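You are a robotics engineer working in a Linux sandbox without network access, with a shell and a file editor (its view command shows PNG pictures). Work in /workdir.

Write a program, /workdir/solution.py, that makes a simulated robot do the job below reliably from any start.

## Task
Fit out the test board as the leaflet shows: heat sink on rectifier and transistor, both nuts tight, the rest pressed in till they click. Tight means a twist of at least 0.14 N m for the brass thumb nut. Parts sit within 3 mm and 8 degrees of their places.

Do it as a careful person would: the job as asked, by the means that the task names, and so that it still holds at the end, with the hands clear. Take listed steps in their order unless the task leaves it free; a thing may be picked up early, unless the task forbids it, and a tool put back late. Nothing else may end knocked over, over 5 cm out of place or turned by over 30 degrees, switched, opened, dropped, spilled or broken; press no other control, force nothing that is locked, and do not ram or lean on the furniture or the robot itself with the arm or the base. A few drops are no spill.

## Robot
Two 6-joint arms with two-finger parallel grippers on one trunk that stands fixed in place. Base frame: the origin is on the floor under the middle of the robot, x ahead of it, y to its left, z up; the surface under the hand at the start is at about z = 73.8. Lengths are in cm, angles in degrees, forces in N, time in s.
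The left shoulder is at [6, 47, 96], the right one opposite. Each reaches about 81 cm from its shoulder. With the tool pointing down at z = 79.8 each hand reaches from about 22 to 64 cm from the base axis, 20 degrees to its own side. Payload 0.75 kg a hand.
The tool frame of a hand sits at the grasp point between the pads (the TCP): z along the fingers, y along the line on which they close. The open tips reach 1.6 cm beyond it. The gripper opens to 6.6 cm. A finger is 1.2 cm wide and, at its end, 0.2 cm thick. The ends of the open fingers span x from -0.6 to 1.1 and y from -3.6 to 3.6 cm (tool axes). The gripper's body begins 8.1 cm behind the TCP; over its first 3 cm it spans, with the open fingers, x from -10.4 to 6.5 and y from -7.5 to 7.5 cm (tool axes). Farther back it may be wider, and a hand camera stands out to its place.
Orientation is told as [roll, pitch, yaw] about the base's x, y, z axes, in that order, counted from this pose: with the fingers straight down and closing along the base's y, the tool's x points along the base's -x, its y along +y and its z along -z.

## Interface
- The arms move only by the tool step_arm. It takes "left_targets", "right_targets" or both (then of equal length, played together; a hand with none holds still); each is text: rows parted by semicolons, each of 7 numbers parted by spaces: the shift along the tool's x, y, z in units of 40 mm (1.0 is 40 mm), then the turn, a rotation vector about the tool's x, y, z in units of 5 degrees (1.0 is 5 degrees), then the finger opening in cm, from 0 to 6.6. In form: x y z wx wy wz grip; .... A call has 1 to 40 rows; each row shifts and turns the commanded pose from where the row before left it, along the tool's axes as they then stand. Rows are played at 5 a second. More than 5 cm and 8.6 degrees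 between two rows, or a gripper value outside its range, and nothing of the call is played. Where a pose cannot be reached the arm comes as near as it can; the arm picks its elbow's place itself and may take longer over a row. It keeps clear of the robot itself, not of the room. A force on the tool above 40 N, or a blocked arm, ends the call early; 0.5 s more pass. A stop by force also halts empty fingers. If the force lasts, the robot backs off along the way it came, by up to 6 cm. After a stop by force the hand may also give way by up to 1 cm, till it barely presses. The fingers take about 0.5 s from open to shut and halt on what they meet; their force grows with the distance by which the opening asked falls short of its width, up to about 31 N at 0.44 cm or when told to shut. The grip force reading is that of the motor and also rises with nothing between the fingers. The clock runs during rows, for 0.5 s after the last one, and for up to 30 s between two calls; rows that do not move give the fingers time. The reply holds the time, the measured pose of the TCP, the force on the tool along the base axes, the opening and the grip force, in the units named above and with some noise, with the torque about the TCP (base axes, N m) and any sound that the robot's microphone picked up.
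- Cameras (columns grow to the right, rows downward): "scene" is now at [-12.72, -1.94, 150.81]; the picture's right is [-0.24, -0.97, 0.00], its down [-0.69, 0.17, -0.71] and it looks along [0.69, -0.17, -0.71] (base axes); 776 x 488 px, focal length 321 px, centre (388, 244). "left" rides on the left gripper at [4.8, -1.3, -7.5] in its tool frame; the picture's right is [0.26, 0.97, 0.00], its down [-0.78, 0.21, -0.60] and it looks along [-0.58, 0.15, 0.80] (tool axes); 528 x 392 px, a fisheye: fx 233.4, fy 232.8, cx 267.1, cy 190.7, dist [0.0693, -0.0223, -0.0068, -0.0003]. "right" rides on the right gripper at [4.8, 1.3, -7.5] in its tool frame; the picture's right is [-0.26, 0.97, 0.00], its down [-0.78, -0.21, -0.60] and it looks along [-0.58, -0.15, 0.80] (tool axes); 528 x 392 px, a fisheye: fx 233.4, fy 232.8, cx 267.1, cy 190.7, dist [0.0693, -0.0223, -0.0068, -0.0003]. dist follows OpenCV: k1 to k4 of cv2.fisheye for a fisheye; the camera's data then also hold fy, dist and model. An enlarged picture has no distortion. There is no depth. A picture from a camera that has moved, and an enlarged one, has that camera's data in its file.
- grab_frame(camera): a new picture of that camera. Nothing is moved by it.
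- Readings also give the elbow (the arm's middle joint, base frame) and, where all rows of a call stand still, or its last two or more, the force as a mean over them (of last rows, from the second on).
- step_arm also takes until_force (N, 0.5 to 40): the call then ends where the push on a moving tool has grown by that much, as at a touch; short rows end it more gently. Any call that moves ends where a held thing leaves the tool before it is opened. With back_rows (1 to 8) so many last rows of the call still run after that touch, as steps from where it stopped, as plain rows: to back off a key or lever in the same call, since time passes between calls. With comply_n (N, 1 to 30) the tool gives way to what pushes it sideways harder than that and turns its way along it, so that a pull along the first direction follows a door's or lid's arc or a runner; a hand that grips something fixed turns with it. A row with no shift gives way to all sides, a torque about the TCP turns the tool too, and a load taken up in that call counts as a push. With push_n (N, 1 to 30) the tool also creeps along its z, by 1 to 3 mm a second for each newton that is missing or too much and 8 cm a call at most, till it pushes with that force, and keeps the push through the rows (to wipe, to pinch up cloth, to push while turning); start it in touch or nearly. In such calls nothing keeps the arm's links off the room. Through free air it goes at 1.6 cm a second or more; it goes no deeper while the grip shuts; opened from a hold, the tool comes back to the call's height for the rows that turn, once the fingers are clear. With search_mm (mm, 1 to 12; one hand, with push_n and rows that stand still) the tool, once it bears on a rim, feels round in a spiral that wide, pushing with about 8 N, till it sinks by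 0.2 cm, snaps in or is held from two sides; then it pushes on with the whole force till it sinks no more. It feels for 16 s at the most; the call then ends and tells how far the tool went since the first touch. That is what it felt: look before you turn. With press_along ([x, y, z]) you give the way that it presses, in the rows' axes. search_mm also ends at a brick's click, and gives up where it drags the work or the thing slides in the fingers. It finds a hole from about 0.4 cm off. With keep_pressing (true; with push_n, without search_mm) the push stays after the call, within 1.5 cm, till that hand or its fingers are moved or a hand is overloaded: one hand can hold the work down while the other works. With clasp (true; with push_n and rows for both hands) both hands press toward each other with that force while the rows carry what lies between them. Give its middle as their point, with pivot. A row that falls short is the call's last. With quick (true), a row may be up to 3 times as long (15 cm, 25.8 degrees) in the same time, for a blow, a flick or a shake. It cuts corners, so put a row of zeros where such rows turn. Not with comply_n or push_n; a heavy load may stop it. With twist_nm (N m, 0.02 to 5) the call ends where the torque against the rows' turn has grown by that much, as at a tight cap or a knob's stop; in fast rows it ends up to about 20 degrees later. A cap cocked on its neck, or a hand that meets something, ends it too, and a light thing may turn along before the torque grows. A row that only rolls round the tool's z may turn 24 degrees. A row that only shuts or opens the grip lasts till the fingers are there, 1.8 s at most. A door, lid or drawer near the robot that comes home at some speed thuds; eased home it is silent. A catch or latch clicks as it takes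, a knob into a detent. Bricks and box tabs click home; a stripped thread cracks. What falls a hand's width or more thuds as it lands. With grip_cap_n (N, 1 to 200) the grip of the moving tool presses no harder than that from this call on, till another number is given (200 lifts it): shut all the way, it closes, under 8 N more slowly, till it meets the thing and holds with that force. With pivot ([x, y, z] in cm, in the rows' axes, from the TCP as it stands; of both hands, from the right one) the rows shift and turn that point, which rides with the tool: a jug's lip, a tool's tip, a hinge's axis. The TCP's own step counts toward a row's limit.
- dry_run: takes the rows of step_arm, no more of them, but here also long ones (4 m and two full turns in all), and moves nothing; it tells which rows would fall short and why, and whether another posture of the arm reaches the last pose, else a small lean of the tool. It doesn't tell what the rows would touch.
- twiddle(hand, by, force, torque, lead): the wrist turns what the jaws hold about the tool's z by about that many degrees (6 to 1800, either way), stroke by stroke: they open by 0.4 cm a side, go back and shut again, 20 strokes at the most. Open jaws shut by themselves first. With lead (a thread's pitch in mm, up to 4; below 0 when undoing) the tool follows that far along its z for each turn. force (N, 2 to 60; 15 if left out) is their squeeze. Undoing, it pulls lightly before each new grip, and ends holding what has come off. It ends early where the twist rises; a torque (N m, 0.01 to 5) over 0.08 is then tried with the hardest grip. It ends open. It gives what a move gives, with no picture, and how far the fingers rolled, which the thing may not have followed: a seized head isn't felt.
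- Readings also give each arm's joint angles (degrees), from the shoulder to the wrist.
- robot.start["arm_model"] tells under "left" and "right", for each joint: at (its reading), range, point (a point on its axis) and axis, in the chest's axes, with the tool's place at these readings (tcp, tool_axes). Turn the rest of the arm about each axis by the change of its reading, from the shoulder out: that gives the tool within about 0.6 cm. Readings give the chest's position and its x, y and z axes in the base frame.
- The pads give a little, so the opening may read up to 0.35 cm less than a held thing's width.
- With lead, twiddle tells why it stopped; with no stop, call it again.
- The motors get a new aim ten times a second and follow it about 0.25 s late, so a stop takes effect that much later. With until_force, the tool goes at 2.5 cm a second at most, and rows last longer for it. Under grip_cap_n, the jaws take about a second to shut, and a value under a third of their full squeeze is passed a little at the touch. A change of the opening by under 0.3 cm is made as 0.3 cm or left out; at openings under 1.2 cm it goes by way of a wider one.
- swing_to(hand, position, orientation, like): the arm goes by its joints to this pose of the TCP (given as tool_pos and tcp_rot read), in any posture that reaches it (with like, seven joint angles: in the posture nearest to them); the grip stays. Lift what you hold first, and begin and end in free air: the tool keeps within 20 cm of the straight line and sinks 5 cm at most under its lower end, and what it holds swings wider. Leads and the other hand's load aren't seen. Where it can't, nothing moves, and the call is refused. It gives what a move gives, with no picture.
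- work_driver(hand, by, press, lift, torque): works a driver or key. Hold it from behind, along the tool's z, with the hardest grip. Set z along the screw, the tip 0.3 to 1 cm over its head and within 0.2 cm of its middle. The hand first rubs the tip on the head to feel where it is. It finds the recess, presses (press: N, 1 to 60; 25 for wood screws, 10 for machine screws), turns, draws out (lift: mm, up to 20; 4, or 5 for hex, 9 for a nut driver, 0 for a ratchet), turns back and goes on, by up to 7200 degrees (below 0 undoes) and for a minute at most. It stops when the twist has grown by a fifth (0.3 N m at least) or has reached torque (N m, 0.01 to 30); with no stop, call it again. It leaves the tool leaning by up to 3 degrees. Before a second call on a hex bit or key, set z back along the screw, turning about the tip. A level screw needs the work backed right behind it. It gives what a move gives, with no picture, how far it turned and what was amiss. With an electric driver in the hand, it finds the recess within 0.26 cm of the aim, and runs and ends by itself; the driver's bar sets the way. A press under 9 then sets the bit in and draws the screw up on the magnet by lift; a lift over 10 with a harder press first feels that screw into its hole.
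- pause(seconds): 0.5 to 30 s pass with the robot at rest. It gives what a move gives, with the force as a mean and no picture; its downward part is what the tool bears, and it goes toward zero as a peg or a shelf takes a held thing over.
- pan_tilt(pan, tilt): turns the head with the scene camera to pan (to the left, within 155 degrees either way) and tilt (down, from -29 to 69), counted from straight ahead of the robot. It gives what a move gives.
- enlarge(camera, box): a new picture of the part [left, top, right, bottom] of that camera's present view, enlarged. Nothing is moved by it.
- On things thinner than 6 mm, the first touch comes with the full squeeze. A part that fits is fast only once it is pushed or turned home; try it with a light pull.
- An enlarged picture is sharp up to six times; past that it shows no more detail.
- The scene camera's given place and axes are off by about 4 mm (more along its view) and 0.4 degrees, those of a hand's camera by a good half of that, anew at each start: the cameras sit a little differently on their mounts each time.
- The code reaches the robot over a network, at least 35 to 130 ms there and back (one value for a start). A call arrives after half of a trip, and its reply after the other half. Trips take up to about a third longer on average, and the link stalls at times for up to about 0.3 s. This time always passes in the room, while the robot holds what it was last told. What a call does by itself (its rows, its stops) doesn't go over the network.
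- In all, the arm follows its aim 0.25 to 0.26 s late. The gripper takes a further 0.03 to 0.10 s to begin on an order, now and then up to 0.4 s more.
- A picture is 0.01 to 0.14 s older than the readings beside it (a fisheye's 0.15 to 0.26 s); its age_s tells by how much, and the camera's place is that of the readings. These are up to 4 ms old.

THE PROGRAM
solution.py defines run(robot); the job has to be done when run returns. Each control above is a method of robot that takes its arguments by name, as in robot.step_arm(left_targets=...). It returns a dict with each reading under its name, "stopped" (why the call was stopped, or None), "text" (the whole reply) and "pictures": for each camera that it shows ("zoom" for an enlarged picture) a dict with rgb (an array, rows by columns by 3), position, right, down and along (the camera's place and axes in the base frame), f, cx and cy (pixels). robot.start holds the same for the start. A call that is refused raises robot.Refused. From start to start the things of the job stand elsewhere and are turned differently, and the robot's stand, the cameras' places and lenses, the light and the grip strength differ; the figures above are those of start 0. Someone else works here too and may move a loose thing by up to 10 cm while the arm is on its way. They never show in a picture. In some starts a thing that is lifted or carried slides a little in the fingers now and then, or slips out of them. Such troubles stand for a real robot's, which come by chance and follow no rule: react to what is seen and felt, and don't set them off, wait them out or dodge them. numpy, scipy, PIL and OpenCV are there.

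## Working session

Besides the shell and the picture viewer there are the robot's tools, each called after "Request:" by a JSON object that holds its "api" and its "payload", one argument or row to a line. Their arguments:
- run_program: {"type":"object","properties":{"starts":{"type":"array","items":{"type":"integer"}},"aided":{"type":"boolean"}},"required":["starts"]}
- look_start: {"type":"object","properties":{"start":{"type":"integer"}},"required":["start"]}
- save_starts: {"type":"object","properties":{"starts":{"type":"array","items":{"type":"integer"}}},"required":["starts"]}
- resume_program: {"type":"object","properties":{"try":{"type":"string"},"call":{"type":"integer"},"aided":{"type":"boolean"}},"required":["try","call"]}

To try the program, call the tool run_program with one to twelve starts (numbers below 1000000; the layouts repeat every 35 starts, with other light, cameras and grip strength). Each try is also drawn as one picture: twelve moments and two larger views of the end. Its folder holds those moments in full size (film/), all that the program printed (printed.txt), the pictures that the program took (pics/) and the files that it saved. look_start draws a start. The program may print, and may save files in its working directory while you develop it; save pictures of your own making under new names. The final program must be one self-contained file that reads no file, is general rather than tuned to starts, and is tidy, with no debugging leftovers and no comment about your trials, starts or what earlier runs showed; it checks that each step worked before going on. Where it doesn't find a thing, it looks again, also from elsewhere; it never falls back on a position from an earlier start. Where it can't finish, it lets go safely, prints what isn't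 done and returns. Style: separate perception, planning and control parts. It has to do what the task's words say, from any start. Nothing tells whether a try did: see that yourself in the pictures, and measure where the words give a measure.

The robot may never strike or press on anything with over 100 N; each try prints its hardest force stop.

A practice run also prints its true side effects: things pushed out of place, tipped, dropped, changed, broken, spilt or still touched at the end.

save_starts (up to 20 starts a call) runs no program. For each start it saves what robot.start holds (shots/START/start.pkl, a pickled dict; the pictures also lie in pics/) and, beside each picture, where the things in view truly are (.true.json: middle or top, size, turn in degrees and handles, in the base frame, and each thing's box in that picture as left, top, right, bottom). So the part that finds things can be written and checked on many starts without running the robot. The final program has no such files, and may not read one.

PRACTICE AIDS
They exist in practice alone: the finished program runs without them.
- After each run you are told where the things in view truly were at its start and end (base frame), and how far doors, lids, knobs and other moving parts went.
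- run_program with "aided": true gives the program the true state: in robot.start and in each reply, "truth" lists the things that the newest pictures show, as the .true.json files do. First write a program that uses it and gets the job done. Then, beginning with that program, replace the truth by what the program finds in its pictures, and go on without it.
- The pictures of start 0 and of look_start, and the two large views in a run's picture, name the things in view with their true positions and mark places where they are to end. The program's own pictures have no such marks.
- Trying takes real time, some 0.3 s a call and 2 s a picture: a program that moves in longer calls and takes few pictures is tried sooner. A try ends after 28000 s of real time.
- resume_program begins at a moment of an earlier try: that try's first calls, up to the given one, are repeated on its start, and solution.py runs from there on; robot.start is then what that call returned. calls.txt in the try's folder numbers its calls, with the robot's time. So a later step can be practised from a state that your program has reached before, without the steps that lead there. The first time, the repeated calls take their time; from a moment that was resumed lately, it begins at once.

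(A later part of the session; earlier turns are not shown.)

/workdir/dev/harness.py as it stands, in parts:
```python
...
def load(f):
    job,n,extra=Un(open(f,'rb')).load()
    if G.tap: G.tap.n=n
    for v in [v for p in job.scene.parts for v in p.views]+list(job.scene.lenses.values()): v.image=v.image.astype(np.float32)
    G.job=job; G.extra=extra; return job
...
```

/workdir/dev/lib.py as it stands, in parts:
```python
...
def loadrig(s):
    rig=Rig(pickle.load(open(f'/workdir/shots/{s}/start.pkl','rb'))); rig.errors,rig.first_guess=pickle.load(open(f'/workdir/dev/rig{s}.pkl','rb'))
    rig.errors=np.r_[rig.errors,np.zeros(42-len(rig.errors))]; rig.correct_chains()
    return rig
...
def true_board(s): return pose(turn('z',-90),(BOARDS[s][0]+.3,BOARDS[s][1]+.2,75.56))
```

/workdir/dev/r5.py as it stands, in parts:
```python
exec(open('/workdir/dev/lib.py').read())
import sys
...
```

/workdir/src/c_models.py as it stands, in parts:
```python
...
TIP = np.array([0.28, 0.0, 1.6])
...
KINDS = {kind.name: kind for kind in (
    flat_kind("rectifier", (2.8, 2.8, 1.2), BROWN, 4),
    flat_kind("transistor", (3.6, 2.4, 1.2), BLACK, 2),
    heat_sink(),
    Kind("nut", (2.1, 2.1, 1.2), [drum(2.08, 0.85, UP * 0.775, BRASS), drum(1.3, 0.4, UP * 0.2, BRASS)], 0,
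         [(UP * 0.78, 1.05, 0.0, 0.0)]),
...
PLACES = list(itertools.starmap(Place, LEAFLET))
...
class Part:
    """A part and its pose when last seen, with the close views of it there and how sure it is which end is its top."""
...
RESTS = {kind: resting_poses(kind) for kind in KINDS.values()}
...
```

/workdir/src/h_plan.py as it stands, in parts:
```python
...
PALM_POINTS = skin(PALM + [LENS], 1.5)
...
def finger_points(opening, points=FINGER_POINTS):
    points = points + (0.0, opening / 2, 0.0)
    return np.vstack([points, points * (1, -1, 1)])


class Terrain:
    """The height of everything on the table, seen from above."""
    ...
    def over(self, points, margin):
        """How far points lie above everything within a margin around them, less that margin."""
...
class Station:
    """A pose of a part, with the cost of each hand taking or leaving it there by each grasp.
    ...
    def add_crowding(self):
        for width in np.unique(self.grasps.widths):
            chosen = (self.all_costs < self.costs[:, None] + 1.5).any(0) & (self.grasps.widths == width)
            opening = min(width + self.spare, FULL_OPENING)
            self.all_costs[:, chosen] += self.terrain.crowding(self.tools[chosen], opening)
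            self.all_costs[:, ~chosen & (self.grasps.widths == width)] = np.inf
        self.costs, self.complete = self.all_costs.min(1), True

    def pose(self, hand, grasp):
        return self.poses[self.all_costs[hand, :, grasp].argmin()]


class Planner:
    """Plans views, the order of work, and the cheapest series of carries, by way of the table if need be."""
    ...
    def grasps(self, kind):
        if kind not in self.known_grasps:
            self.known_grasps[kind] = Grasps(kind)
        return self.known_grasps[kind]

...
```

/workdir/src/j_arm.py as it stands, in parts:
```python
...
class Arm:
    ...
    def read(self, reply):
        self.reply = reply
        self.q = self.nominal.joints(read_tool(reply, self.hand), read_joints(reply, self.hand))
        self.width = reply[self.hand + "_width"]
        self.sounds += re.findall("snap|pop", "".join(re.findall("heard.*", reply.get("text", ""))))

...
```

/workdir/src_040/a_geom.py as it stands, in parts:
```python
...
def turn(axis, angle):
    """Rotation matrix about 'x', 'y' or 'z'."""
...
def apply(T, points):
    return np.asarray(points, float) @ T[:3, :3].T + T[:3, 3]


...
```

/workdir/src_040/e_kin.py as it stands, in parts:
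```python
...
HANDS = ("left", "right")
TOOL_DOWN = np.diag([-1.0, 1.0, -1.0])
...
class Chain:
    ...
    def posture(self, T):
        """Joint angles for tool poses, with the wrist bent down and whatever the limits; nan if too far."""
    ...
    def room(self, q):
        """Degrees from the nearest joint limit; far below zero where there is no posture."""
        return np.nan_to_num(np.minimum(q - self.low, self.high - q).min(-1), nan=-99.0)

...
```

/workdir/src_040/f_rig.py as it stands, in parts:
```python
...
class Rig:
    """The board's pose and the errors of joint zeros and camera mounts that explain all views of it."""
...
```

```bash
cd /workdir && cat > dev/u6.py <<'EOF'
exec(open('/workdir/dev/lib.py').read())
def note(*a,**k): print(*a)
for f in ['/tmp/none_19_cont.pkl','/tmp/none_5_cont.pkl','/tmp/none_6_cont.pkl']:
    s=int(f.split('_')[1]); kind=[k for n,k in KINDS.items() if n.startswith(f.split('_')[2][:-4])][0]
    st=pickle.load(open(f'/workdir/shots/{s}/start.pkl','rb')); rig=Rig(st); rig.first_guess=true_board(s); pl=Planner(rig)
    T,others,goal=pickle.load(open(f,'rb')); others=[Part(KINDS[n],P) for n,P in others]; terrain=Terrain(rig.board,others)
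    here=Station(pl,kind,T,Terrain(rig.board,others,73.71),.9); G_=pl.grasps(kind); raw=here.costs.copy(); here.add_crowding()
    print(s,T[2,:3],[ (r[2,:3].round(2).tolist()) for r in RESTS[kind]])
    for h in (0,1):
        print(h,[(round(G_.widths[i],1),int(np.degrees(np.arctan2(G_.tools[i][1,2],-G_.tools[i][2,2]))),round(raw[h,i],1),round(here.costs[h,i],1),round(apply(T@G_.tools[i],finger_points(5.3))[:,2].min(),2)) for i in np.flatnonzero(np.isfinite(raw[h]))][::2].__repr__().replace('np.float64',''))
EOF
OMP_NUM_THREADS=1 python3 dev/u6.py | cut -c1-900; grep -h "plan control\|examine control" -A1 runs/040_*/log.txt | grep "plan\|flat" | cut -c1-120
```

```text
19 [ 0.00  0.99 -0.12] [[-0.0, -0.99, -0.14], [0.0, 1.0, -0.09], [0.0, 0.0, 1.0], [-0.0, 0.0, -1.0], [-1.0, 0.0, 0.0], [1.0, 0.0, 0.0]]
0 []
1 [((4.4), -155, (6.1), (7.0), (73.84)), ((4.4), -145, (6.1), (6.5), (73.86)), ((4.4), -140, (0.4), (0.9), (73.87)), ((4.4), -135, (0.3), (0.6), (73.88)), ((4.4), -130, (0.2), (0.6), (73.88)), ((4.4), -125, (0.2), (0.5), (73.89)), ((4.4), -119, (0.1), (0.5), (73.9)), ((4.4), -115, (0.1), (0.4), (73.9)), ((4.4), -109, (0.0), (0.1), (73.91)), ((4.4), -105, (0.0), (0.1), (73.92)), ((4.4), -100, (0.0), (0.1), (73.95)), ((4.4), -95, (0.0), (0.1), (73.94)), ((4.4), -89, (0.0), (0.4), (73.9)), ((4.4), -85, (0.1), (0.4), (73.87))]
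5 [ 0.00  0.99 -0.12] [[-0.0, -0.99, -0.14], [0.0, 1.0, -0.09], [0.0, 0.0, 1.0], [-0.0, 0.0, -1.0], [-1.0, 0.0, 0.0], [1.0, 0.0, 0.0]]
0 [((4.4), -150, (0.6), (1.1), (73.85)), ((4.4), -140, (1.9), (3.0), (73.87)), ((4.4), -135, (0.3), (1.4), (73.88)), ((4.4), -130, (0.2), (1.4), (73.88)), ((4.4), -125, (0.2), (inf), (73.89)), ((4.4), -119, (0.1), (inf), (73.9)), ((4.4), -115, (0.1), (inf), (73.9)), ((4.4), -109, (0.3), (inf), (73.91)), ((4.4), -105, (5.5), (inf), (73.92))]
1 [((4.4), -155, (0.7), (inf), (73.84)), ((4.4), -145, (0.5), (0.8), (73.86)), ((4.4), -140, (0.4), (0.9), (73.87)), ((4.4), -135, (0.3), (1.4), (73.88)), ((4.4), -130, (0.2), (inf), (73.88)), ((4.4), -125, (0.2), (inf), (73.89)), ((4.4), -119, (0.1), (inf), (73.9)), ((4.4), -115, (0.1), (inf), (73.9)), ((4.4), -109, (0.0), (inf), (73.91)), ((4.4), -105, (0.0), (inf), (73.92)), ((4.4), -100, (0.0), (inf), (73.95)), ((4.4), -95, (0.0), (inf), (73.94)), ((4.4), -89, (0.0), (inf), (73.9)), ((4.4), -85, (0.0), (inf), (73.87)), ((4.4), -80, (0.1), (inf), (73.85)), ((4.4), -75, (0.1), (inf), (73.84)), ((4.4), -70, (0.1), (inf), (73.83)), ((4.4), -65, (0.2), (inf), (73.83)), ((4.4), -59, (0.3), (inf), (73.83)), ((4.4), -55, (0.4), (inf), (73.83)), ((4.4), -45, (0.6), (inf), (73.83))]
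6 [ 0.00  0.99 -0.12] [[-0.0, -0.99, -0.14], [0.0, 1.0, -0.09], [0.0, 0.0, 1.0], [-0.0, 0.0, -1.0], [-1.0, 0.0, 0.0], [1.0, 0.0, 0.0]]
0 []
1 [((4.4), -155, (0.7), (1.5), (73.84)), ((4.4), -145, (0.5), (0.8), (73.86)), ((4.4), -140, (0.4), (0.9), (73.87)), ((4.4), -135, (0.3), (0.6), (73.88)), ((4.4), -130, (0.2), (0.6), (73.88)), ((4.4), -125, (0.2), (0.5), (73.89)), ((4.4), -119, (0.1), (0.5), (73.9)), ((4.4), -115, (0.1), (0.4), (73.9)), ((4.4), -109, (0.0), (0.1), (73.91)), ((4.4), -105, (0.0), (0.1), (73.92)), ((4.4), -100, (0.0), (0.1), (73.95)), ((4.4), -95, (1.4), (1.5), (73.94))]
923   flat 0.93 tilt 0.9 False true [ -7.50 -15.60  -3.06] yaw -168 tilt 97
923 plan control card right final cost 3.7 w 4.4 lean 48 50 room 20 25
926   flat 0.95 tilt 0.5 False true [ -7.50 -15.60  -3.06] yaw -168 tilt 97
985   flat 0.95 tilt 1.2 False true [  0.30 -25.90  -3.06] yaw 13 tilt 97
985 plan control card right stage cost 5.1 w 4.4 lean 53 45 room 17 21
988   flat 0.99 tilt 0.6 False true [  0.30 -25.90  -3.06] yaw 13 tilt 97
1000   flat 0.84 tilt 0.9 False true [ -9.30 -10.50  -1.76] yaw -179 tilt 0
1000 plan control card left final cost 1.5 w 4.4 lean 1 0 room 14 20
1003   flat 0.78 tilt 2.5 False true [ -9.30 -10.50  -1.76] yaw -179 tilt 0
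1014   flat 0.97 tilt 0.6 False true [ -9.20 -10.70  -1.76] yaw -172 tilt 0
1014 plan control card left final cost 1.5 w 4.4 lean 0 0 room 15 20
1017   flat 0.81 tilt 0.6 False true [ -9.20 -10.70  -1.76] yaw -172 tilt 0
1029   flat 0.98 tilt 0.6 False true [ -9.20 -10.70  -1.76] yaw -172 tilt 0
1029 plan control card left final cost 1.5 w 4.4 lean 0 0 room 15 20
1032   flat 0.80 tilt 0.6 False true [ -9.20 -10.70  -1.76] yaw -172 tilt 0
```

```bash
cd /workdir && cat > dev/u7.py <<'EOF'
exec(open('/workdir/dev/lib.py').read())
import sys
st=pickle.load(open('/workdir/shots/0/start.pkl','rb')); rig=Rig(st); pl=Planner(rig)
for k in KINDS.values(): print(k.name,[round(apply(r,k.middle)[2],2) for r in RESTS[k]],end='; ')
print()
for b in [(58,-5),(58,0),(58,5),(58,10),(58,15),(53,-5),(53,0),(53,5),(53,10),(48,0),(43,-5),(43,0),(43,5)]:
    rig.first_guess=pose(turn('z',-90),(b[0]+.3,b[1]+.2,75.56)); B=rig.board; out=[]
    for p in PLACES:
        r=[]
        for same in (0,1):
            parts=[Part(o.kind,B@o.pose) for o in PLACES if o is not p and o.step<p.step+same]
            s=Station(pl,p.kind,B@p.pose,Terrain(B,parts),pl.ROOM_TO_FREE,True); s.add_crowding(); c=s.costs+s.grasps.costs
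            h,g=np.unravel_index(c.argmin(),c.shape); ch=rig.chains[HANDS[h]]
            r.append((c.min(),'%.1f %s w%.1f r%.1f'%(c.min(),HANDS[h][0],s.grasps.widths[g],ch.room(ch.posture(s.pose(h,g)@s.grasps.tools[g])))))
        if r[1][0]>2.5: out.append('%s[%s%s]'%(p.kind.name[:7],r[0][1],'' if r[0][1]==r[1][1] else ' / '+r[1][1]))
    print(b,' '.join(out))
EOF
OMP_NUM_THREADS=1 python3 dev/u7.py
```

```text
rectifier [np.float64(0.6), np.float64(0.6), np.float64(1.4)]; transistor [np.float64(0.6), np.float64(0.6), np.float64(1.2), np.float64(1.8)]; heat sink [np.float64(1.25), np.float64(1.25), np.float64(1.8), np.float64(6.7)]; nut [np.float64(0.6), np.float64(0.6), np.float64(1.03)]; transformer [np.float64(1.1), np.float64(1.22), np.float64(1.3), np.float64(1.3)]; grey capacitor [np.float64(1.1), np.float64(1.5), np.float64(1.5), np.float64(1.8)]; black capacitor [np.float64(0.8), np.float64(1.3), np.float64(1.3), np.float64(1.8)]; choke [np.float64(0.89), np.float64(1.45), np.float64(1.79), np.float64(1.9)]; purple can [np.float64(0.62), np.float64(1.05), np.float64(1.05)]; blue can [np.float64(0.8), np.float64(1.3), np.float64(1.3)]; relay [np.float64(0.85), np.float64(1.0), np.float64(1.0), np.float64(1.05)]; yellow capacitor [np.float64(0.65), np.float64(1.05), np.float64(1.05), np.float64(1.3)]; buzzer [np.float64(0.75), np.float64(0.75), np.float64(0.75)]; control card [np.float64(0.37), np.float64(0.41), np.float64(1.7), np.float64(1.7), np.float64(2.2), np.float64(2.2)]; fuse carrier [np.float64(0.6), np.float64(0.9), np.float64(0.9), np.float64(1.5)]; 
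(58, -5) rectifi[7.0 r w3.9 r-0.4 / inf l w2.8 r-99.0] transis[inf l w3.6 r-99.0] heat si[2.7 r w6.1 r4.9]
(58, 0) rectifi[3.5 l w2.8 r0.5] transis[3.9 l w4.2 r1.8 / 9.7 l w4.2 r-1.3]
(58, 5) transis[2.4 l w4.2 r8.5 / 2.8 l w4.2 r6.2] nut[inf l w2.1 r-99.0] choke[2.5 r w3.3 r5.8 / 2.6 r w3.3 r5.8]
(58, 10) choke[2.8 l w3.3 r5.5 / 3.0 l w3.3 r5.5]
(58, 15) 
(53, -5) rectifi[2.5 r w3.9 r7.6 / 3.0 r w3.9 r5.2]
(53, 0) transis[2.0 l w4.2 r9.0 / 2.5 l w4.2 r8.4]
(53, 5) 
(53, 10) 
(48, 0) 
(43, -5) 
(43, 0) 
(43, 5) 
```

```bash
cd /workdir && cat > dev/u8.py <<'EOF'
exec(open('/workdir/dev/lib.py').read())
st=pickle.load(open('/workdir/shots/0/start.pkl','rb')); rig=Rig(st); pl=Planner(rig)
for b,i,hand,sg in [((58,-5),1,'right',1),((58,0),0,'left',-1),((58,0),1,'left',-1),((58,0),1,'right',1),((58,-5),0,'left',-1)]:
    rig.first_guess=pose(turn('z',-90),(b[0]+.3,b[1]+.2,75.56)); B=rig.board; p=PLACES[i]; ch=rig.chains[hand]; k=p.kind
    terrain=Terrain(B,[]); print(b,k.name,hand)
    for yaw in (0,3,6,9,12):
        row=[]
        for lean in (50,55,60,64,68):
            rot=turn('z',sg*yaw)@turn('y',-lean)@TOOL_DOWN
            pinch=apply(B,p.at)+turn('z',sg*yaw)@[-(k.size[1]/2-0.3),0,1.0]
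            T=pose(rot,pinch+0.25*rot[:,2]-rot@TIP); q=ch.posture(T)
            row.append('%5.1f/%4.2f/%4.2f'%(max(ch.room(q),-9.9),terrain.over(apply(T,finger_points(k.size[0]+.5)),0).min(),terrain.over(apply(T,PALM_POINTS),0.3).min()))
        print('  ',yaw,*row)
EOF
OMP_NUM_THREADS=1 python3 dev/u8.py; grep -h -A3 " rim " runs/040_*/log.txt | grep -B1 -A1 "peck" | head -0; for r in runs/040_*; do awk '/plan/{n=$3} /peck|  on |rim/{if(n=="rectifier"||n=="transistor")print FILENAME,n,$0}' $r/log.txt; done | sed 's/runs.040_start//; s/.log.txt//; s/  */ /g; s/\[ /[/g' | cut -c1-150 | head -50
```

```text
(58, -5) transistor right
   0  -6.1/0.14/1.29  -4.1/0.14/0.39  -3.6/0.13/-0.59  -3.9/0.13/-1.38  -4.7/0.14/-2.17
   3  -2.7/0.14/1.29  -1.4/0.14/0.39  -1.1/0.13/-0.59  -1.5/0.13/-1.38  -2.3/0.14/-2.17
   6  -0.3/0.14/1.29   0.8/0.14/0.38   0.9/0.13/-0.59   0.5/0.13/-1.38  -0.4/0.14/-2.17
   9   1.6/0.14/1.25   2.5/0.14/0.38   2.6/0.13/-0.59   2.1/0.13/-1.38   1.3/0.14/-2.17
   12   3.1/0.14/1.25   3.9/0.14/0.38   4.0/0.13/-0.59   3.5/0.13/-1.38   2.6/0.14/-2.17
(58, 0) rectifier left
   0   0.6/0.14/1.25   1.2/0.14/0.38   1.1/0.13/-0.59   0.5/0.13/-1.38  -0.4/0.14/-2.17
   3   2.6/0.14/1.29   3.2/0.14/0.38   3.0/0.13/-0.59   2.4/0.13/-1.38   1.4/0.14/-2.17
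   6   4.3/0.14/1.29   4.8/0.14/0.39   4.6/0.13/-0.59   4.0/0.13/-1.38   3.0/0.14/-2.17
   9   5.7/0.14/1.29   6.2/0.14/0.39   5.9/0.13/-0.59   5.3/0.13/-1.38   4.3/0.14/-2.17
   12   7.0/0.14/1.29   7.4/0.14/0.38   7.1/0.13/-0.59   6.5/0.13/-1.38   5.5/0.14/-2.17
(58, 0) transistor left
   0  -9.9/0.14/1.29  -9.9/0.14/0.39  -9.9/0.13/-0.59  -9.9/0.13/-1.38  -9.9/0.14/-2.17
   3  -9.9/0.14/1.29  -9.9/0.14/0.39  -9.4/0.13/-0.59  -8.9/0.13/-1.38  -9.3/0.14/-2.17
   6  -9.9/0.14/1.29  -7.0/0.14/0.38  -5.6/0.13/-0.59  -5.5/0.13/-1.38  -6.1/0.14/-2.17
   9  -6.6/0.14/1.25  -3.9/0.14/0.38  -3.0/0.13/-0.59  -3.1/0.13/-1.38  -3.7/0.14/-2.17
   12  -3.6/0.14/1.25  -1.6/0.14/0.38  -1.0/0.13/-0.59  -1.2/0.13/-1.38  -1.8/0.14/-2.17
(58, 0) transistor right
   0  -9.9/0.14/1.29  -9.9/0.14/0.39  -9.9/0.13/-0.59  -9.9/0.13/-1.38  -9.9/0.14/-2.17
   3  -9.9/0.14/1.29  -9.9/0.14/0.39  -9.9/0.13/-0.59  -9.9/0.13/-1.38  -9.9/0.14/-2.17
   6  -9.9/0.14/1.29  -9.9/0.14/0.38  -9.9/0.13/-0.59  -9.9/0.13/-1.38  -9.9/0.14/-2.17
   9  -9.9/0.14/1.25  -9.9/0.14/0.38  -9.9/0.13/-0.59  -9.9/0.13/-1.38  -9.9/0.14/-2.17
   12  -9.9/0.14/1.25  -9.9/0.14/0.38  -8.4/0.13/-0.59  -7.7/0.13/-1.38  -7.8/0.14/-2.17
(58, -5) rectifier left
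   0  -9.9/0.14/1.25  -9.9/0.14/0.38  -9.9/0.13/-0.59  -9.9/0.13/-1.38  -9.9/0.14/-2.17
   3  -9.9/0.14/1.29  -9.9/0.14/0.38  -9.9/0.13/-0.59  -9.9/0.13/-1.38  -9.9/0.14/-2.17
   6  -9.9/0.14/1.29  -9.1/0.14/0.39  -7.1/0.13/-0.59  -6.8/0.13/-1.38  -7.3/0.14/-2.17
   9  -8.9/0.14/1.29  -5.2/0.14/0.39  -4.1/0.13/-0.59  -4.1/0.13/-1.38  -4.6/0.14/-2.17
   12  -5.0/0.14/1.29  -2.6/0.14/0.38  -1.9/0.13/-0.59  -2.0/0.13/-1.38  -2.6/0.14/-2.17
0 rectifier 68 rim [-0.00 -0.45] -> [0.05 -0.19] z -0.07 true [0.00 -0.70 0.34] yaw 0 tilt 1
0 rectifier 69 peck [0.00 0.00] -> [0.02 -0.03] drop 0.14 [-0.64 0.08 0.50] true [0.00 -0.10 0.24] yaw 0 tilt 1
0 rectifier 70 on [0.04 0.08] drop 0.33 true [0.00 -0.00 0.04] yaw 0 tilt 1
0 transistor 90 MISHAP a pose is out of reach ['advance', 'bring', 'lay', 'feel_way_in', 'touch_rim', 'lower', 'line']
0 transistor 120 rim [-0.00 -0.45] -> [0.04 -0.14] z -0.01 true [0.10 -0.60 0.44] yaw -90 tilt 3
0 transistor 121 peck [0.00 0.00] -> [-0.06 0.04] drop 0.33 [-0.92 0.33 0.46] true [0.00 0.00 0.04] yaw -89 tilt 3
1 transistor 58 rim [0.25 0.37] -> [0.22 -0.11] z -0.12 true [0.40 0.30 0.44] yaw -90 tilt 1
1 transistor 59 peck [0.00 0.00] -> [-0.08 -0.08] drop 0.03 [-0.35 0.13 0.13] true [-0.20 0.00 0.34] yaw -90 tilt 1
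1 transistor 60 peck [0.04 0.00] -> [0.13 0.01] drop 0.12 [-0.35 -0.06 0.14] true [0.00 0.10 0.24] yaw -90 tilt 1
1 transistor 61 on [-0.01 -0.04] drop 0.36 true [-0.10 0.00 0.04] yaw -90 tilt 1
1 rectifier 94 rim [-0.00 -0.45] -> [0.14 0.02] z -0.17 true [0.10 -0.50 0.54] yaw 180 tilt 8
1 rectifier 95 peck [0.00 0.00] -> [-0.01 0.02] drop 0.35 [-0.21 0.15 0.17] true [-0.10 -0.00 0.24] yaw 180 tilt 8
10 rectifier 56 rim [0.45 -0.00] -> [0.20 0.09] z -0.07 true [0.60 0.10 0.34] yaw -180 tilt 0
10 rectifier 57 peck [0.00 0.00] -> [-0.02 -0.03] drop 0.11 [0.02 -0.38 0.09] true [-0.10 -0.10 0.24] yaw -180 tilt 0
10 rectifier 58 peck [0.04 0.04] -> [0.02 0.01] drop 0.37 [-0.17 -0.17 0.21] true [0.00 -0.00 0.04] yaw -180 tilt 0
10 transistor 78 rim [-0.45 0.01] -> [0.14 0.15] z -0.16 true [-0.30 0.20 0.44] yaw -90 tilt 0
10 transistor 79 peck [0.00 0.00] -> [0.01 -0.08] drop 0.38 [0.22 -0.22 0.06] true [0.00 0.00 0.04] yaw -90 tilt 0
3 rectifier 68 rim [-0.00 -0.45] -> [0.31 -0.11] z 0.09 true [0.30 -0.60 0.64] yaw -90 tilt 11
3 rectifier 69 peck [0.00 0.00] -> [-0.04 0.05] drop 0.34 [-0.13 -0.30 -0.11] true [-0.10 0.00 0.24] yaw -90 tilt 12
3 transistor 89 rim [0.00 -0.45] -> [0.12 -0.06] z -0.05 true [0.10 -0.50 0.44] yaw -90 tilt 0
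3 transistor 90 peck [0.00 0.00] -> [0.02 0.06] drop 0.22 [-0.16 -0.06 0.11] true [0.00 0.00 0.14] yaw -90 tilt 0
3 transistor 91 on [0.04 -0.03] drop 0.39 true [0.00 0.00 0.04] yaw -90 tilt 0
5 rectifier 59 rim [-0.45 0.00] -> [-0.12 0.00] z -0.05 true [-0.60 -0.00 0.44] yaw 0 tilt 1
5 rectifier 60 peck [0.00 0.00] -> [-0.01 0.10] drop 0.26 [-0.02 -0.20 -0.01] true [0.00 -0.00 0.14] yaw 0 tilt 1
5 rectifier 61 on [0.01 0.05] drop 0.40 true [0.00 -0.00 0.04] yaw 0 tilt 1
5 transistor 81 rim [-0.45 -0.00] -> [0.11 -0.07] z -0.10 true [-0.40 -0.10 0.44] yaw -90 tilt 0
5 transistor 82 peck [0.00 0.00] -> [0.03 0.05] drop 0.37 [0.05 -0.15 -0.03] true [0.00 0.00 0.04] yaw -90 tilt 0
7 rectifier 55 rim [-0.00 -0.45] -> [0.20 -0.09] z -0.01 true [0.20 -0.60 0.44] yaw -180 tilt 1
7 rectifier 56 peck [0.00 0.00] -> [0.07 0.06] drop 0.39 [-0.20 -0.27 -0.07] true [0.00 0.00 0.04] yaw 180 tilt 1
7 transistor 78 rim [-0.00 -0.45] -> [0.04 -0.07] z 0.06 true [0.10 -0.50 0.44] yaw 90 tilt 1
7 transistor 79 peck [0.00 0.00] -> [-0.12 0.03] drop 0.39 [-0.10 0.06 0.10] true [0.00 0.00 0.04] yaw 90 tilt 1
```

```bash
cd /workdir; ls; wc -l src/*.py; ls dev; cat dev/mk.sh; cat dev/x1.py
```

```text
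__pycache__
dev
old
pics
runs
shots
solution.py
src
src_040
start0
    90 src/a_geom.py
   116 src/b_shape.py
   285 src/c_models.py
   182 src/d_view.py
   117 src/e_kin.py
   121 src/f_rig.py
   235 src/g_find.py
   281 src/g_scene.py
   379 src/h_plan.py
   145 src/j_arm.py
   424 src/k_skills.py
   159 src/m_job.py
  2534 total
al.sh
base0.py
bfit.pkl
board.pkl
cans.pkl
crop.py
devarm.py
dims.py
e1.py
e10.py
e11.py
e12.py
e13.py
e14.py
e2.py
e3.py
e4.py
e5.py
e6.py
e7.py
e8.py
e9.py
ed.py
f1.pkl
f1.py
f2.py
f3.py
harness.py
lg.sh
lib.py
mk.sh
mont.py
ns.py
obs.pkl
ov.py
ovs.py
partfits.pkl
pf_choke.pkl
pf_contr.pkl
pf_heat .pkl
pf_trans.pkl
pv.py
q1.py
q2.py
q3.py
q4.py
q5.py
q6.py
q7.py
r1.py
r2.py
r3.py
r4.py
r5.py
r6.py
r7.py
r8.py
r9.py
recal.py
rig0.pkl
rig12.pkl
rig5.pkl
s1.py
s2.py
s3.py
s4.py
s5.py
s6.py
st.sh
t1.py
t2.py
t3.py
t4.py
t5.py
t6.py
t7.py
t8.py
t9.py
u1.py
u2.py
u3.py
u4.py
u5.py
u6.py
u7.py
u8.py
v1.py
walls.py
x1.py
x2.py
x3.py
x4.py
x5.py
x6.py
x7.py
#!/bin/bash
cd /workdir; cat src/*.py dev/harness.py $1 > solution.py; python3 -m py_compile solution.py
def run(robot):
    G.views=[]; G.max_mishaps=5
    try:
        job=begin(robot); job.build(); print('checked',job.checked)
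    except Enough as e: print('end',e)
    checkpoint(job,G.views)
```

```bash
cd /workdir; cat src/h_plan.py
```

```text
# =============================================================================================
# Planning: free space, grasps and regrasps
# =============================================================================================

def skin(solids, spacing):
    """Points spread over the faces of solids."""
    points = []
    for solid in solids:
        for a, b, c in solid.corners[solid.hull.simplices]:
            count = math.ceil(max(norm(b - a), norm(c - a), norm(c - b)) / spacing * 2)
            points += [a + (b - a) * i / count + (c - a) * j / count
                       for i in range(count + 1) for j in range(count + 1 - i)]
    points = np.array(points)
    _, first = np.unique(np.floor(points / spacing), axis=0, return_index=True)
    return np.vstack([points[first]] + [solid.corners for solid in solids])


BLADE_POINTS = skin(FINGERS[1][:1], 0.3)
BLADE_POINTS = BLADE_POINTS[BLADE_POINTS[:, 2] > -2.5]
FINGER_POINTS = np.vstack([BLADE_POINTS, skin(FINGERS[1], 1.0)])
PALM_POINTS = skin(PALM + [LENS], 1.5)
KEEL = np.vstack([solid.corners for solid in PALM + [LENS]])


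def finger_points(opening, points=FINGER_POINTS):
    points = points + (0.0, opening / 2, 0.0)
    return np.vstack([points, points * (1, -1, 1)])


class Terrain:
    """The height of everything on the table, seen from above."""

    CELL, LOW, HIGH = 0.1, np.array([0.0, -80.0]), np.array([90.0, 70.0])

    def __init__(self, board, parts, floor=TABLE_HEIGHT):
        self.heights = np.full(np.round((self.HIGH - self.LOW) / self.CELL).astype(int), floor, np.float32)
        self.floor, self.widened = floor, {}
        bodies = [apply(board, body.corners) for body in BOARD_BODIES]
        bodies += [apply(part.pose, solid.corners) for part in parts for solid in part.kind.solids]
        for corners in sorted(bodies, key=lambda corners: corners[:, 2].max()):
            outline = cv2.convexHull(np.int32((corners[:, 1::-1] - self.LOW[::-1]) / self.CELL * 16))
            cv2.fillConvexPoly(self.heights, outline, max(float(corners[:, 2].max()), floor), cv2.LINE_8, 4)
        self.heights[:round(DECK_FRONT / self.CELL)] = DECK_HEIGHT
        ys = self.LOW[1] + self.CELL * np.arange(self.heights.shape[1])
        self.heights[:round(PEDESTAL_FRONT / self.CELL), np.abs(ys) > PEDESTAL_SIDE] = PEDESTAL_HEIGHT
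        behind = self.heights[round((board[0, 3] + CLUTTER_BEHIND) / self.CELL):]
        behind[:] = np.minimum(BOARD_HEIGHT + CLUTTER_SLOPE * self.CELL * np.arange(len(behind)), CLUTTER_HEIGHT)[:, None]

    def over(self, points, margin):
        """How far points lie above everything within a margin around them, less that margin."""
        if margin not in self.widened:
            cells = 2 * round(margin / self.CELL) + 1
            form = cv2.MORPH_ELLIPSE if margin < 1 else cv2.MORPH_RECT
            self.widened[margin] = cv2.dilate(self.heights, cv2.getStructuringElement(form, (cells, cells)))
        cells = np.rint((points[..., :2] - self.LOW) / self.CELL).astype(int)
        cells = np.clip(cells, 0, np.array(self.heights.shape) - 1)
        return points[..., 2] - self.widened[margin][cells[..., 0], cells[..., 1]] - margin

    def crowding(self, tools, opening):
        """A cost for how near the gripper comes to things at each tool pose; infinite if it touches."""
        fingers, palm = apply_each(tools, finger_points(opening)), apply_each(tools, PALM_POINTS)
        cost = np.zeros(len(tools))
        for points, margin, price in ((fingers, 0.0, np.inf), (fingers, 0.1, 0.8), (fingers, 0.2, 0.25),
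                                      (fingers, 0.4, 0.1), (palm, 0.3, np.inf), (palm, 0.8, 0.3), (palm, 1.5, 0.2)):
            cost[self.over(points, margin).min(1) < 0] += price
        return cost


class Grasps:
    """All ways to hold a kind of part: the tool's poses in the part's frame, widths and costs."""

    def __init__(self, kind):
        found = []
        for at, x, y, cost in kind.grips:
            across, width = unit((x, y, 0.0)), 2 * math.hypot(x, y)
            blades = finger_points(width + 0.1, BLADE_POINTS)
            for angle, side in itertools.product(range(-180, 180, 5), (1, -1) if kind.folds == 1 else (1,)):
                along = from_rotvec(across * angle) @ -UP
                rot = np.column_stack([np.cross(side * across, along), side * across, along])
                tool = pose(rot, at + (0.08 + 0.22 * (1 - along[2] ** 2) ** 2) * along - rot @ TIP)
                if all(solid.depth(apply(tool, blades)).min() > 0 for solid in kind.solids):
                    found.append((tool, width, cost))
        self.tools, self.widths, self.costs = (np.array(column) for column in zip(*found))


class Transfer:
    """One carry: which hand takes a part how, and the pose at which it sets it down, finally or not."""

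    def __init__(self, hand, grasp, width, start, end, final):
        self.hand, self.grasp, self.width, self.start, self.end, self.final = hand, grasp, width, start, end, final


class Ratchet:
    """The tool's poses, a step of angle apart and clockwise, for one stroke on a nut that is right down."""

    def __init__(self, hand, tools, step, opening):
        self.hand, self.tools, self.step, self.opening = hand, tools, step, opening
        self.stroke = step * (len(tools) - 1)

    def poses(self, angle, height):
        """Poses for a stroke of about so many degrees that begins at a height."""
        count = min(len(self.tools), 1 + max(1, round(angle / self.step)))
        first = (len(self.tools) - count) // 2
        return np.array([shifted(T, UP * max(0.0, height - PITCH * i * self.step / 360))
                         for i, T in enumerate(self.tools[first:first + count])])

    def between(self, one, other):
        """The poses from the one turned most like one pose back to that most like another."""
        start, end = (np.abs(self.tools[:, :3, :3] - T[:3, :3]).sum((1, 2)).argmin() for T in (one, other))
        return self.tools[np.linspace(start, end, 1 + abs(end - start)).round().astype(int)]


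def paced(path):
    """Every so many postures of a fine path, so that no joint has to hurry from one to the next."""
    effort = np.r_[0.0, np.cumsum((np.abs(np.diff(path, axis=0)) / (4, 3, 3, 7, 7, 8)).max(1))]
    marks = np.linspace(0, effort[-1], 1 + max(1, math.ceil(effort[-1])))[1:]
    return np.column_stack([np.interp(marks, effort, angles) for angles in path.T])


class Station:
    """A pose of a part, with the cost of each hand taking or leaving it there by each grasp.

    The costs leave out the things around till crowding has been added.
    """

    def __init__(self, planner, kind, T, terrain, spare, pressing=False):
        self.grasps, self.terrain, self.spare = planner.grasps(kind), terrain, spare
        self.poses = T @ kind.alike
        self.tools = self.poses[:, None] @ self.grasps.tools
        above = (self.tools[..., 2, :3] @ KEEL.T).min(-1) + self.tools[..., 2, 3] > terrain.floor + 0.3
        self.all_costs = np.full((2, *above.shape), np.inf)
        self.all_costs[:, above] = [planner.strain(hand, self.tools[above], pressing) for hand in HANDS]
        self.costs, self.complete = self.all_costs.min(1), False

    def add_crowding(self):
        for width in np.unique(self.grasps.widths):
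            chosen = (self.all_costs < self.costs[:, None] + 1.5).any(0) & (self.grasps.widths == width)
            opening = min(width + self.spare, FULL_OPENING)
            self.all_costs[:, chosen] += self.terrain.crowding(self.tools[chosen], opening)
            self.all_costs[:, ~chosen & (self.grasps.widths == width)] = np.inf
        self.costs, self.complete = self.all_costs.min(1), True

    def pose(self, hand, grasp):
        return self.poses[self.all_costs[hand, :, grasp].argmin()]


class Planner:
    """Plans views, the order of work, and the cheapest series of carries, by way of the table if need be."""

    ROOM_TO_PICK, ROOM_TO_FREE = 0.9, 0.5
    CARRY_COST = 1.5
    VIEWED = np.array([-2.5, 0.0, 7.5])

    def __init__(self, rig):
        self.rig = rig
        self.known_grasps, self.failures = {}, {}

    def grasps(self, kind):
        if kind not in self.known_grasps:
            self.known_grasps[kind] = Grasps(kind)
        return self.known_grasps[kind]

    def strain(self, hand, tools, pressing=False):
        """A cost for tool poses, infinite if they are out of reach.

        It grows with leaning, stretching, nearing the joints' limits or a pose where something went wrong
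        and, to press, with seeing badly.
        """
        chain = self.rig.chains[hand]
        q = chain.posture(tools)
        room = chain.room(q)
        lean = np.degrees(np.arccos(np.clip(-tools[..., 2, 2], -1, 1)))
        cost = (lean / 70) ** 2 + np.maximum(0, 1 - room / (12 if pressing else 7)) ** 2 * 2
        cost += 2 * np.maximum(0, 0.5 - room) + (np.maximum(0, 48 - q[..., 2]) / 20) ** 2
        if pressing:
            cost += 0.5 * (1 + tools[..., 2, :3] @ unit(TIP - np.array(CAMERA_PLACES[hand]) * (1, 0, 1))) ** 2
        for T in self.failures.get(hand, ()):
            near = np.linalg.norm(tools[..., :3, 3] - T[:3, 3], axis=-1) < 6
            cost += near * ramp((tools[..., :3, :3] * T[:3, :3]).sum((-1, -2)), 2.85, 3.0)
        return np.where((room > -1.5) & (lean < 64) & (q[..., 2] > 26), cost, np.inf)

    def board_views(self, hand):
        """Postures from which a hand's camera sees the board in many different ways."""
        chain, middle = self.rig.chains[hand], self.rig.board[:3, 3]
        heading = math.degrees(math.atan2(*(middle - chain.shoulder)[1::-1]))
        for distance, lean, aside, roll in ((26, 45, 0, 0), (42, 58, 0, 0), (19, 25, 0, 0), (22, 40, 35, -40),
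                                            (22, 40, -35, 40), (20, 50, 0, 80), (24, 30, 0, 165), (20, 50, 0, -80)):
            sight = turn("z", heading + aside) @ turn("y", -lean)
            rot = sight @ TOOL_DOWN @ turn("z", roll) @ turn("y", 30)
            q = chain.solve(pose(rot, middle + distance * sight[:, 2] - rot @ CAMERA_PLACES[hand]), 3.0)
            if q is not None:
                yield q

    def viewpoint(self, point, span, terrain, arms, axis=None, shunned=()):
        """The hand and posture for a close look at a thing of some span, along an axis and away from some eyes."""
        rots = np.array([turn("z", heading) @ turn("y", -lean) @ TOOL_DOWN @ turn("z", roll)
                         for lean in (0, 20, 40) for heading in range(0, 360, 30 if lean else 360)
                         for roll in range(0, 360, 30)])
        tools = np.array([pose(rot, point - rot @ self.VIEWED * stretch) for rot in rots for stretch in (1, 1 + span / 8)])
        clear = terrain.over(apply_each(tools, np.vstack([finger_points(FULL_OPENING), PALM_POINTS])), 1.5).min(1) > 0
        best = []
        for hand, arm in arms.items():
            eyes = apply_each(tools, np.array([CAMERA_PLACES[hand]]))[:, 0] - point
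            rays, q = unit(eyes), arm.chain.posture(tools)
            hidden = terrain.over(point + rays[:, None] * np.arange(0.5, 9, 0.5)[:, None], 0.2).min(1) < 0
            cost = self.strain(hand, tools) + 3 * hidden + 4 * (rays[:, 2] - 0.85) ** 2 + np.abs(q - arm.q).max(1) / 300
            cost += np.abs(np.linalg.norm(eyes, axis=1) - 14 - 0.6 * span) / 15
            cost += 0.0 if axis is None else 4 * np.maximum(0, 0.65 - np.abs(rays @ axis))
            for eye in shunned:
                cost += 2 * np.maximum(0, rays @ unit(eye - point) - 0.5)
            cost = np.where(clear & np.isfinite(cost) & (arm.chain.room(q) > 3), cost, np.inf)
            best.append((cost.min(), hand, q[cost.argmin()]))
        cost, hand, q = min(best, key=lambda entry: entry[0])
        if not np.isfinite(cost):
            raise Unreachable("no hand can get a close look")
        return hand, q

    def staging_poses(self, kind, terrain, rests):
        """Poses at which a part might be set down, resting in some ways, at the roomiest spots near the board."""
        board = self.rig.board[:3, 3]
        taken = (terrain.heights > terrain.floor + 0.4).astype(np.uint8)
        free = cv2.distanceTransform(1 - taken, cv2.DIST_L2, 5) * terrain.CELL
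        spots = []
        for y_from, y_to in ((-26, -10), (-10, 0), (0, 10), (10, 22)):
            xs, ys = np.meshgrid(board[0] + np.arange(-17.0, -2, 0.5), board[1] + np.arange(y_from, y_to, 0.5))
            cells = np.rint((np.stack([xs, ys]) - terrain.LOW[:, None, None]) / terrain.CELL).astype(int)
            merit = np.minimum(free[cells[0], cells[1]], kind.span / 2 + 3.0) - 0.02 * np.abs(ys)
            best = np.unravel_index(merit.argmax(), merit.shape)
            if free[tuple(cells[:, best[0], best[1]])] > min(kind.span / 2 + 0.6, 3.0):
                spots.append((xs[best], ys[best], TABLE_HEIGHT))
        rests = [pose(turn("z", yaw)) @ rest for rest in rests
                 for yaw in range(0, 360 if rest[2, 2] < 0.999 else 360 // len(kind.alike), 15)]
        body = skin(kind.solids, 0.4)
        poses = [shifted(rest, spot) for spot in spots for rest in rests]
        return [T for T in poses if terrain.over(apply(T, body), 0.4).min() > -0.5]

    def first_transfer(self, part, goal, others):
        """The first carry on the best way of a part to a goal pose."""
        kind, grasps = part.kind, self.grasps(part.kind)
        floor = float(np.clip(part.corners[:, 2].min() - 0.05, TABLE_HEIGHT - 0.3, TABLE_HEIGHT))
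        terrain = Terrain(self.rig.board, others)
        here = Station(self, kind, part.pose, Terrain(self.rig.board, others, floor), self.ROOM_TO_PICK)
        ends = [Station(self, kind, goal, terrain, self.ROOM_TO_FREE, True)]
        here.add_crowding()
        ends[0].add_crowding()
        carry = grasps.costs + self.CARRY_COST
        if (here.costs + ends[0].costs + carry).min() > 2 * self.CARRY_COST + 0.3:
            staging = self.staging_poses(kind, terrain, [rest for rest in RESTS[kind] if usual(kind, rest)])
            ends += [Station(self, kind, T, terrain, self.ROOM_TO_PICK) for T in staging]
        while True:
            costs = np.array([end.costs for end in ends])
            onward, after = np.r_[0.0, np.full(len(ends) - 1, np.inf)], np.zeros(len(ends), int)
            for _ in range(3):
                options = costs + onward[:, None, None]
                through = (costs + carry + options.min(0)).reshape(len(ends), -1)
                onward[1:], after[1:] = through.min(1)[1:], options.argmin(0).ravel()[through.argmin(1)][1:]
            total = here.costs + carry + costs + onward[:, None, None]
            end, hand, grasp = np.unravel_index(total.argmin(), total.shape)
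            if not np.isfinite(total.min()):
                raise Mishap(f"no way is found to take the {kind.name} to its place")
            unsure = [ends[i] for i in {end, after[end], after[after[end]]} if not ends[i].complete]
            if not unsure:
                note("plan", kind.name, HANDS[hand], "final" if end == 0 else "stage", "cost %.1f w %.1f" % (total.min(), grasps.widths[grasp]), "lean", *[round(angle_between((T @ grasps.tools[grasp])[:3, 2], -UP)) for T in (here.pose(hand, grasp), ends[end].pose(hand, grasp))], "room", *[round(float(self.rig.chains[HANDS[hand]].room(self.rig.chains[HANDS[hand]].posture(T @ grasps.tools[grasp])))) for T in (here.pose(hand, grasp), ends[end].pose(hand, grasp))])  #DEV
                return Transfer(HANDS[hand], grasps.tools[grasp], grasps.widths[grasp], here.pose(hand, grasp),
                                ends[end].pose(hand, grasp), end == 0)
            for station in unsure:
                station.add_crowding()

    def cost_to_leave(self, hold, poses, terrain):
        """The cost of leaving a part, as it is held, at each of some poses."""
        tools = poses @ inverse(hold.grip)
        cost = self.strain(hold.arm.hand, tools)
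        reached = np.isfinite(cost)
        cost[reached] += terrain.crowding(tools[reached], min(hold.width + self.ROOM_TO_FREE, FULL_OPENING))
        return cost

    def pusher(self, part, terrain, shift):
        """The hand and the tool's pose for shut fingertips on a part's top, shifted along it."""
        top = apply(part.pose, (shift, 0.0, part.kind.size[2]))
        rots = [turn("z", heading) @ turn("y", -lean) @ TOOL_DOWN @ turn("z", roll) for roll in (0, 180)
                for lean in range(0, 61, 10) for heading in range(0, 360, 10)]
        tools = np.array([pose(rot, top - rot @ (TIP + np.sign(-rot[2, 0].round(2)) * np.array([TIP_HALF_WIDTH, 0, 0])))
                          for rot in rots])
        crowding = terrain.crowding(pose(None, UP * 0.45) @ tools, 0.0)
        costs = np.array([self.strain(hand, tools, True) + crowding for hand in HANDS])
        if not np.isfinite(costs.min()):
            raise Mishap(f"no hand reaches the top of the {part.kind.name}")
        hand, best = np.unravel_index(costs.argmin(), costs.shape)
        return HANDS[hand], tools[best]

    def ratchets(self, foot, terrain, roll, opening, crowding):
        """All strokes with which a hand, rolled by an angle, can turn a nut that stands at a point, with their merits."""
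        pinch, step = foot + UP * (KINDS["nut"].grips[0][0][2] + abs(roll) / 120), 360 / FLUTES / 8
        for hand, lean in itertools.product(HANDS, range(0, 61, 3)):
            chain = self.rig.chains[hand]
            outward = math.degrees(math.atan2(*(foot - chain.shoulder)[1::-1]))
            rots = [turn("z", outward + heading) @ turn("y", -lean) @ TOOL_DOWN @ turn("z", roll)
                    for heading in np.arange(170, -171, -step)]
            tools = np.array([pose(rot, pinch + (0.2 - abs(roll) / 100) * rot[:, 2] - rot @ TIP) for rot in rots])
            q = chain.posture(tools)
            pace = np.abs(np.gradient(q, axis=0)).max(1) / step
            good = (chain.room(q) > 0.8) & (pace < 6) & (q[:, 2] > 26)
            good[good] = terrain.crowding(tools[good], opening) < crowding
            for chosen, worth in ((good & (q[:, 2] > 44), 1.0), (good, 0.55)):
                for usable, run in itertools.groupby(range(len(tools)), chosen.__getitem__):
                    run = list(run)
                    if usable and len(run) > 4:
                        merit = worth * min(step * (len(run) - 1), 240.0) - 0.2 * lean - 3 * pace[run].max()
                        yield merit, Ratchet(hand, tools[run], step, opening)

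    def ratchet(self, foot, terrain):
        """The best stroke for a nut; where room is scant, the fingers open less and one is raised over its neighbours."""
        found = list(self.ratchets(foot, terrain, 0, 3.2, 0.9))
        for roll, crowding in ((0, 0.9), (8, 0.9), (-8, 0.9), (15, 2.0), (-15, 2.0)):
            if not any(ratchet.stroke > 22 for _, ratchet in found):
                found += self.ratchets(foot, terrain, roll, 2.8, crowding)
        if not found:
            raise Mishap("no hand can turn the nut")
        best = max(found, key=lambda entry: entry[0])[1]
        note("ratchet", best.hand, best.stroke, best.opening, "lean", round(angle_between(best.tools[0][:3, 2], -UP)), "tilt %.0f" % np.degrees(best.tools[0][2, 1]), "elbow %.0f" % self.rig.chains[best.hand].posture(best.tools)[:, 2].min())  #DEV
        return best

    def next_place(self, places, parts):
        """Of the places of one step, the one that would get hardest to fill once the others are."""
        def cost(place, filled):
            terrain = Terrain(self.rig.board, parts + [Part(other.kind, self.rig.board @ other.pose) for other in filled])
            station = Station(self, place.kind, self.rig.board @ place.pose, terrain, self.ROOM_TO_FREE, True)
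            station.add_crowding()
            return min((station.costs + station.grasps.costs).min(), 20.0)

        def regret(place):
            return round(cost(place, [other for other in places if other is not place]) - cost(place, []), 1)

        return max(places, key=regret) if len(places) > 1 else places[0]


def route(chain, q, goal, terrain, points, margin=1.2):
    """Postures from q to a goal posture: straight up, over all that is in the way, and straight down.

    points, in the tool frame, are kept clear of the terrain.
    """
    ends = [chain.forward(q), chain.forward(goal)]
    count = 3 + int(max(np.abs(goal - q).max() / 6, norm(ends[1][:3, 3] - ends[0][:3, 3]) / 2.5))
    shares = (1 - np.cos(np.linspace(0, np.pi, count))) / 2
    tools = np.array([chain.forward(q + share * (goal - q)) for share in shares])
    lifts = np.maximum(0, -terrain.over(apply_each(tools, points), margin).min(1))
    lifts = np.max([np.pad(lifts, 2, "edge")[i:i + count] for i in range(5)], 0)
    lifts = np.max(lifts - 0.8 * np.abs(np.subtract.outer(range(count), range(count))), 1)
    rising, sinking = (np.linspace(0, lift, 1 + math.ceil(lift / 0.9))[:-1] for lift in lifts[[0, -1]])
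    path = chain.posture(np.array([shifted(ends[0], UP * lift) for lift in rising[1:]]
                                  + [shifted(T, UP * lift) for T, lift in zip(tools, lifts)]
                                  + [shifted(ends[1], UP * lift) for lift in sinking[::-1]]))
    if not np.isfinite(path).all():
        raise Mishap("the arm can't rise over what is in its way")
    return path


class Hunch:
    """Weighted guesses of how far a held part truly is from where it is thought to be, narrowed by touch."""

    PLAY = 0.11

    def __init__(self, covariance):
        random = np.random.default_rng(0)
        self.errors = random.multivariate_normal(np.zeros(2), covariance[:2, :2] + np.eye(2) * 0.07 ** 2, 2000)
        self.errors[::5] *= 2.2
        self.weights = np.ones(len(self.errors))

    def add_miss(self, at):
        """The part came to rest on the rim, thought to be this far from the middle of the opening."""
        self.weights *= 1 - 0.85 * ramp(np.abs(at[:2] + self.errors).max(1), self.PLAY + 0.05, self.PLAY - 0.03)

    def best_aim(self):
        """The sideways offset at which the part is likeliest to go in."""
        aims = grid(0.6, 0.04)
        across = np.linalg.norm(aims[:, None, :2] + self.errors, axis=2)
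        return aims[(np.exp(-0.5 * (across / self.PLAY) ** 2) @ self.weights).argmax()]
```

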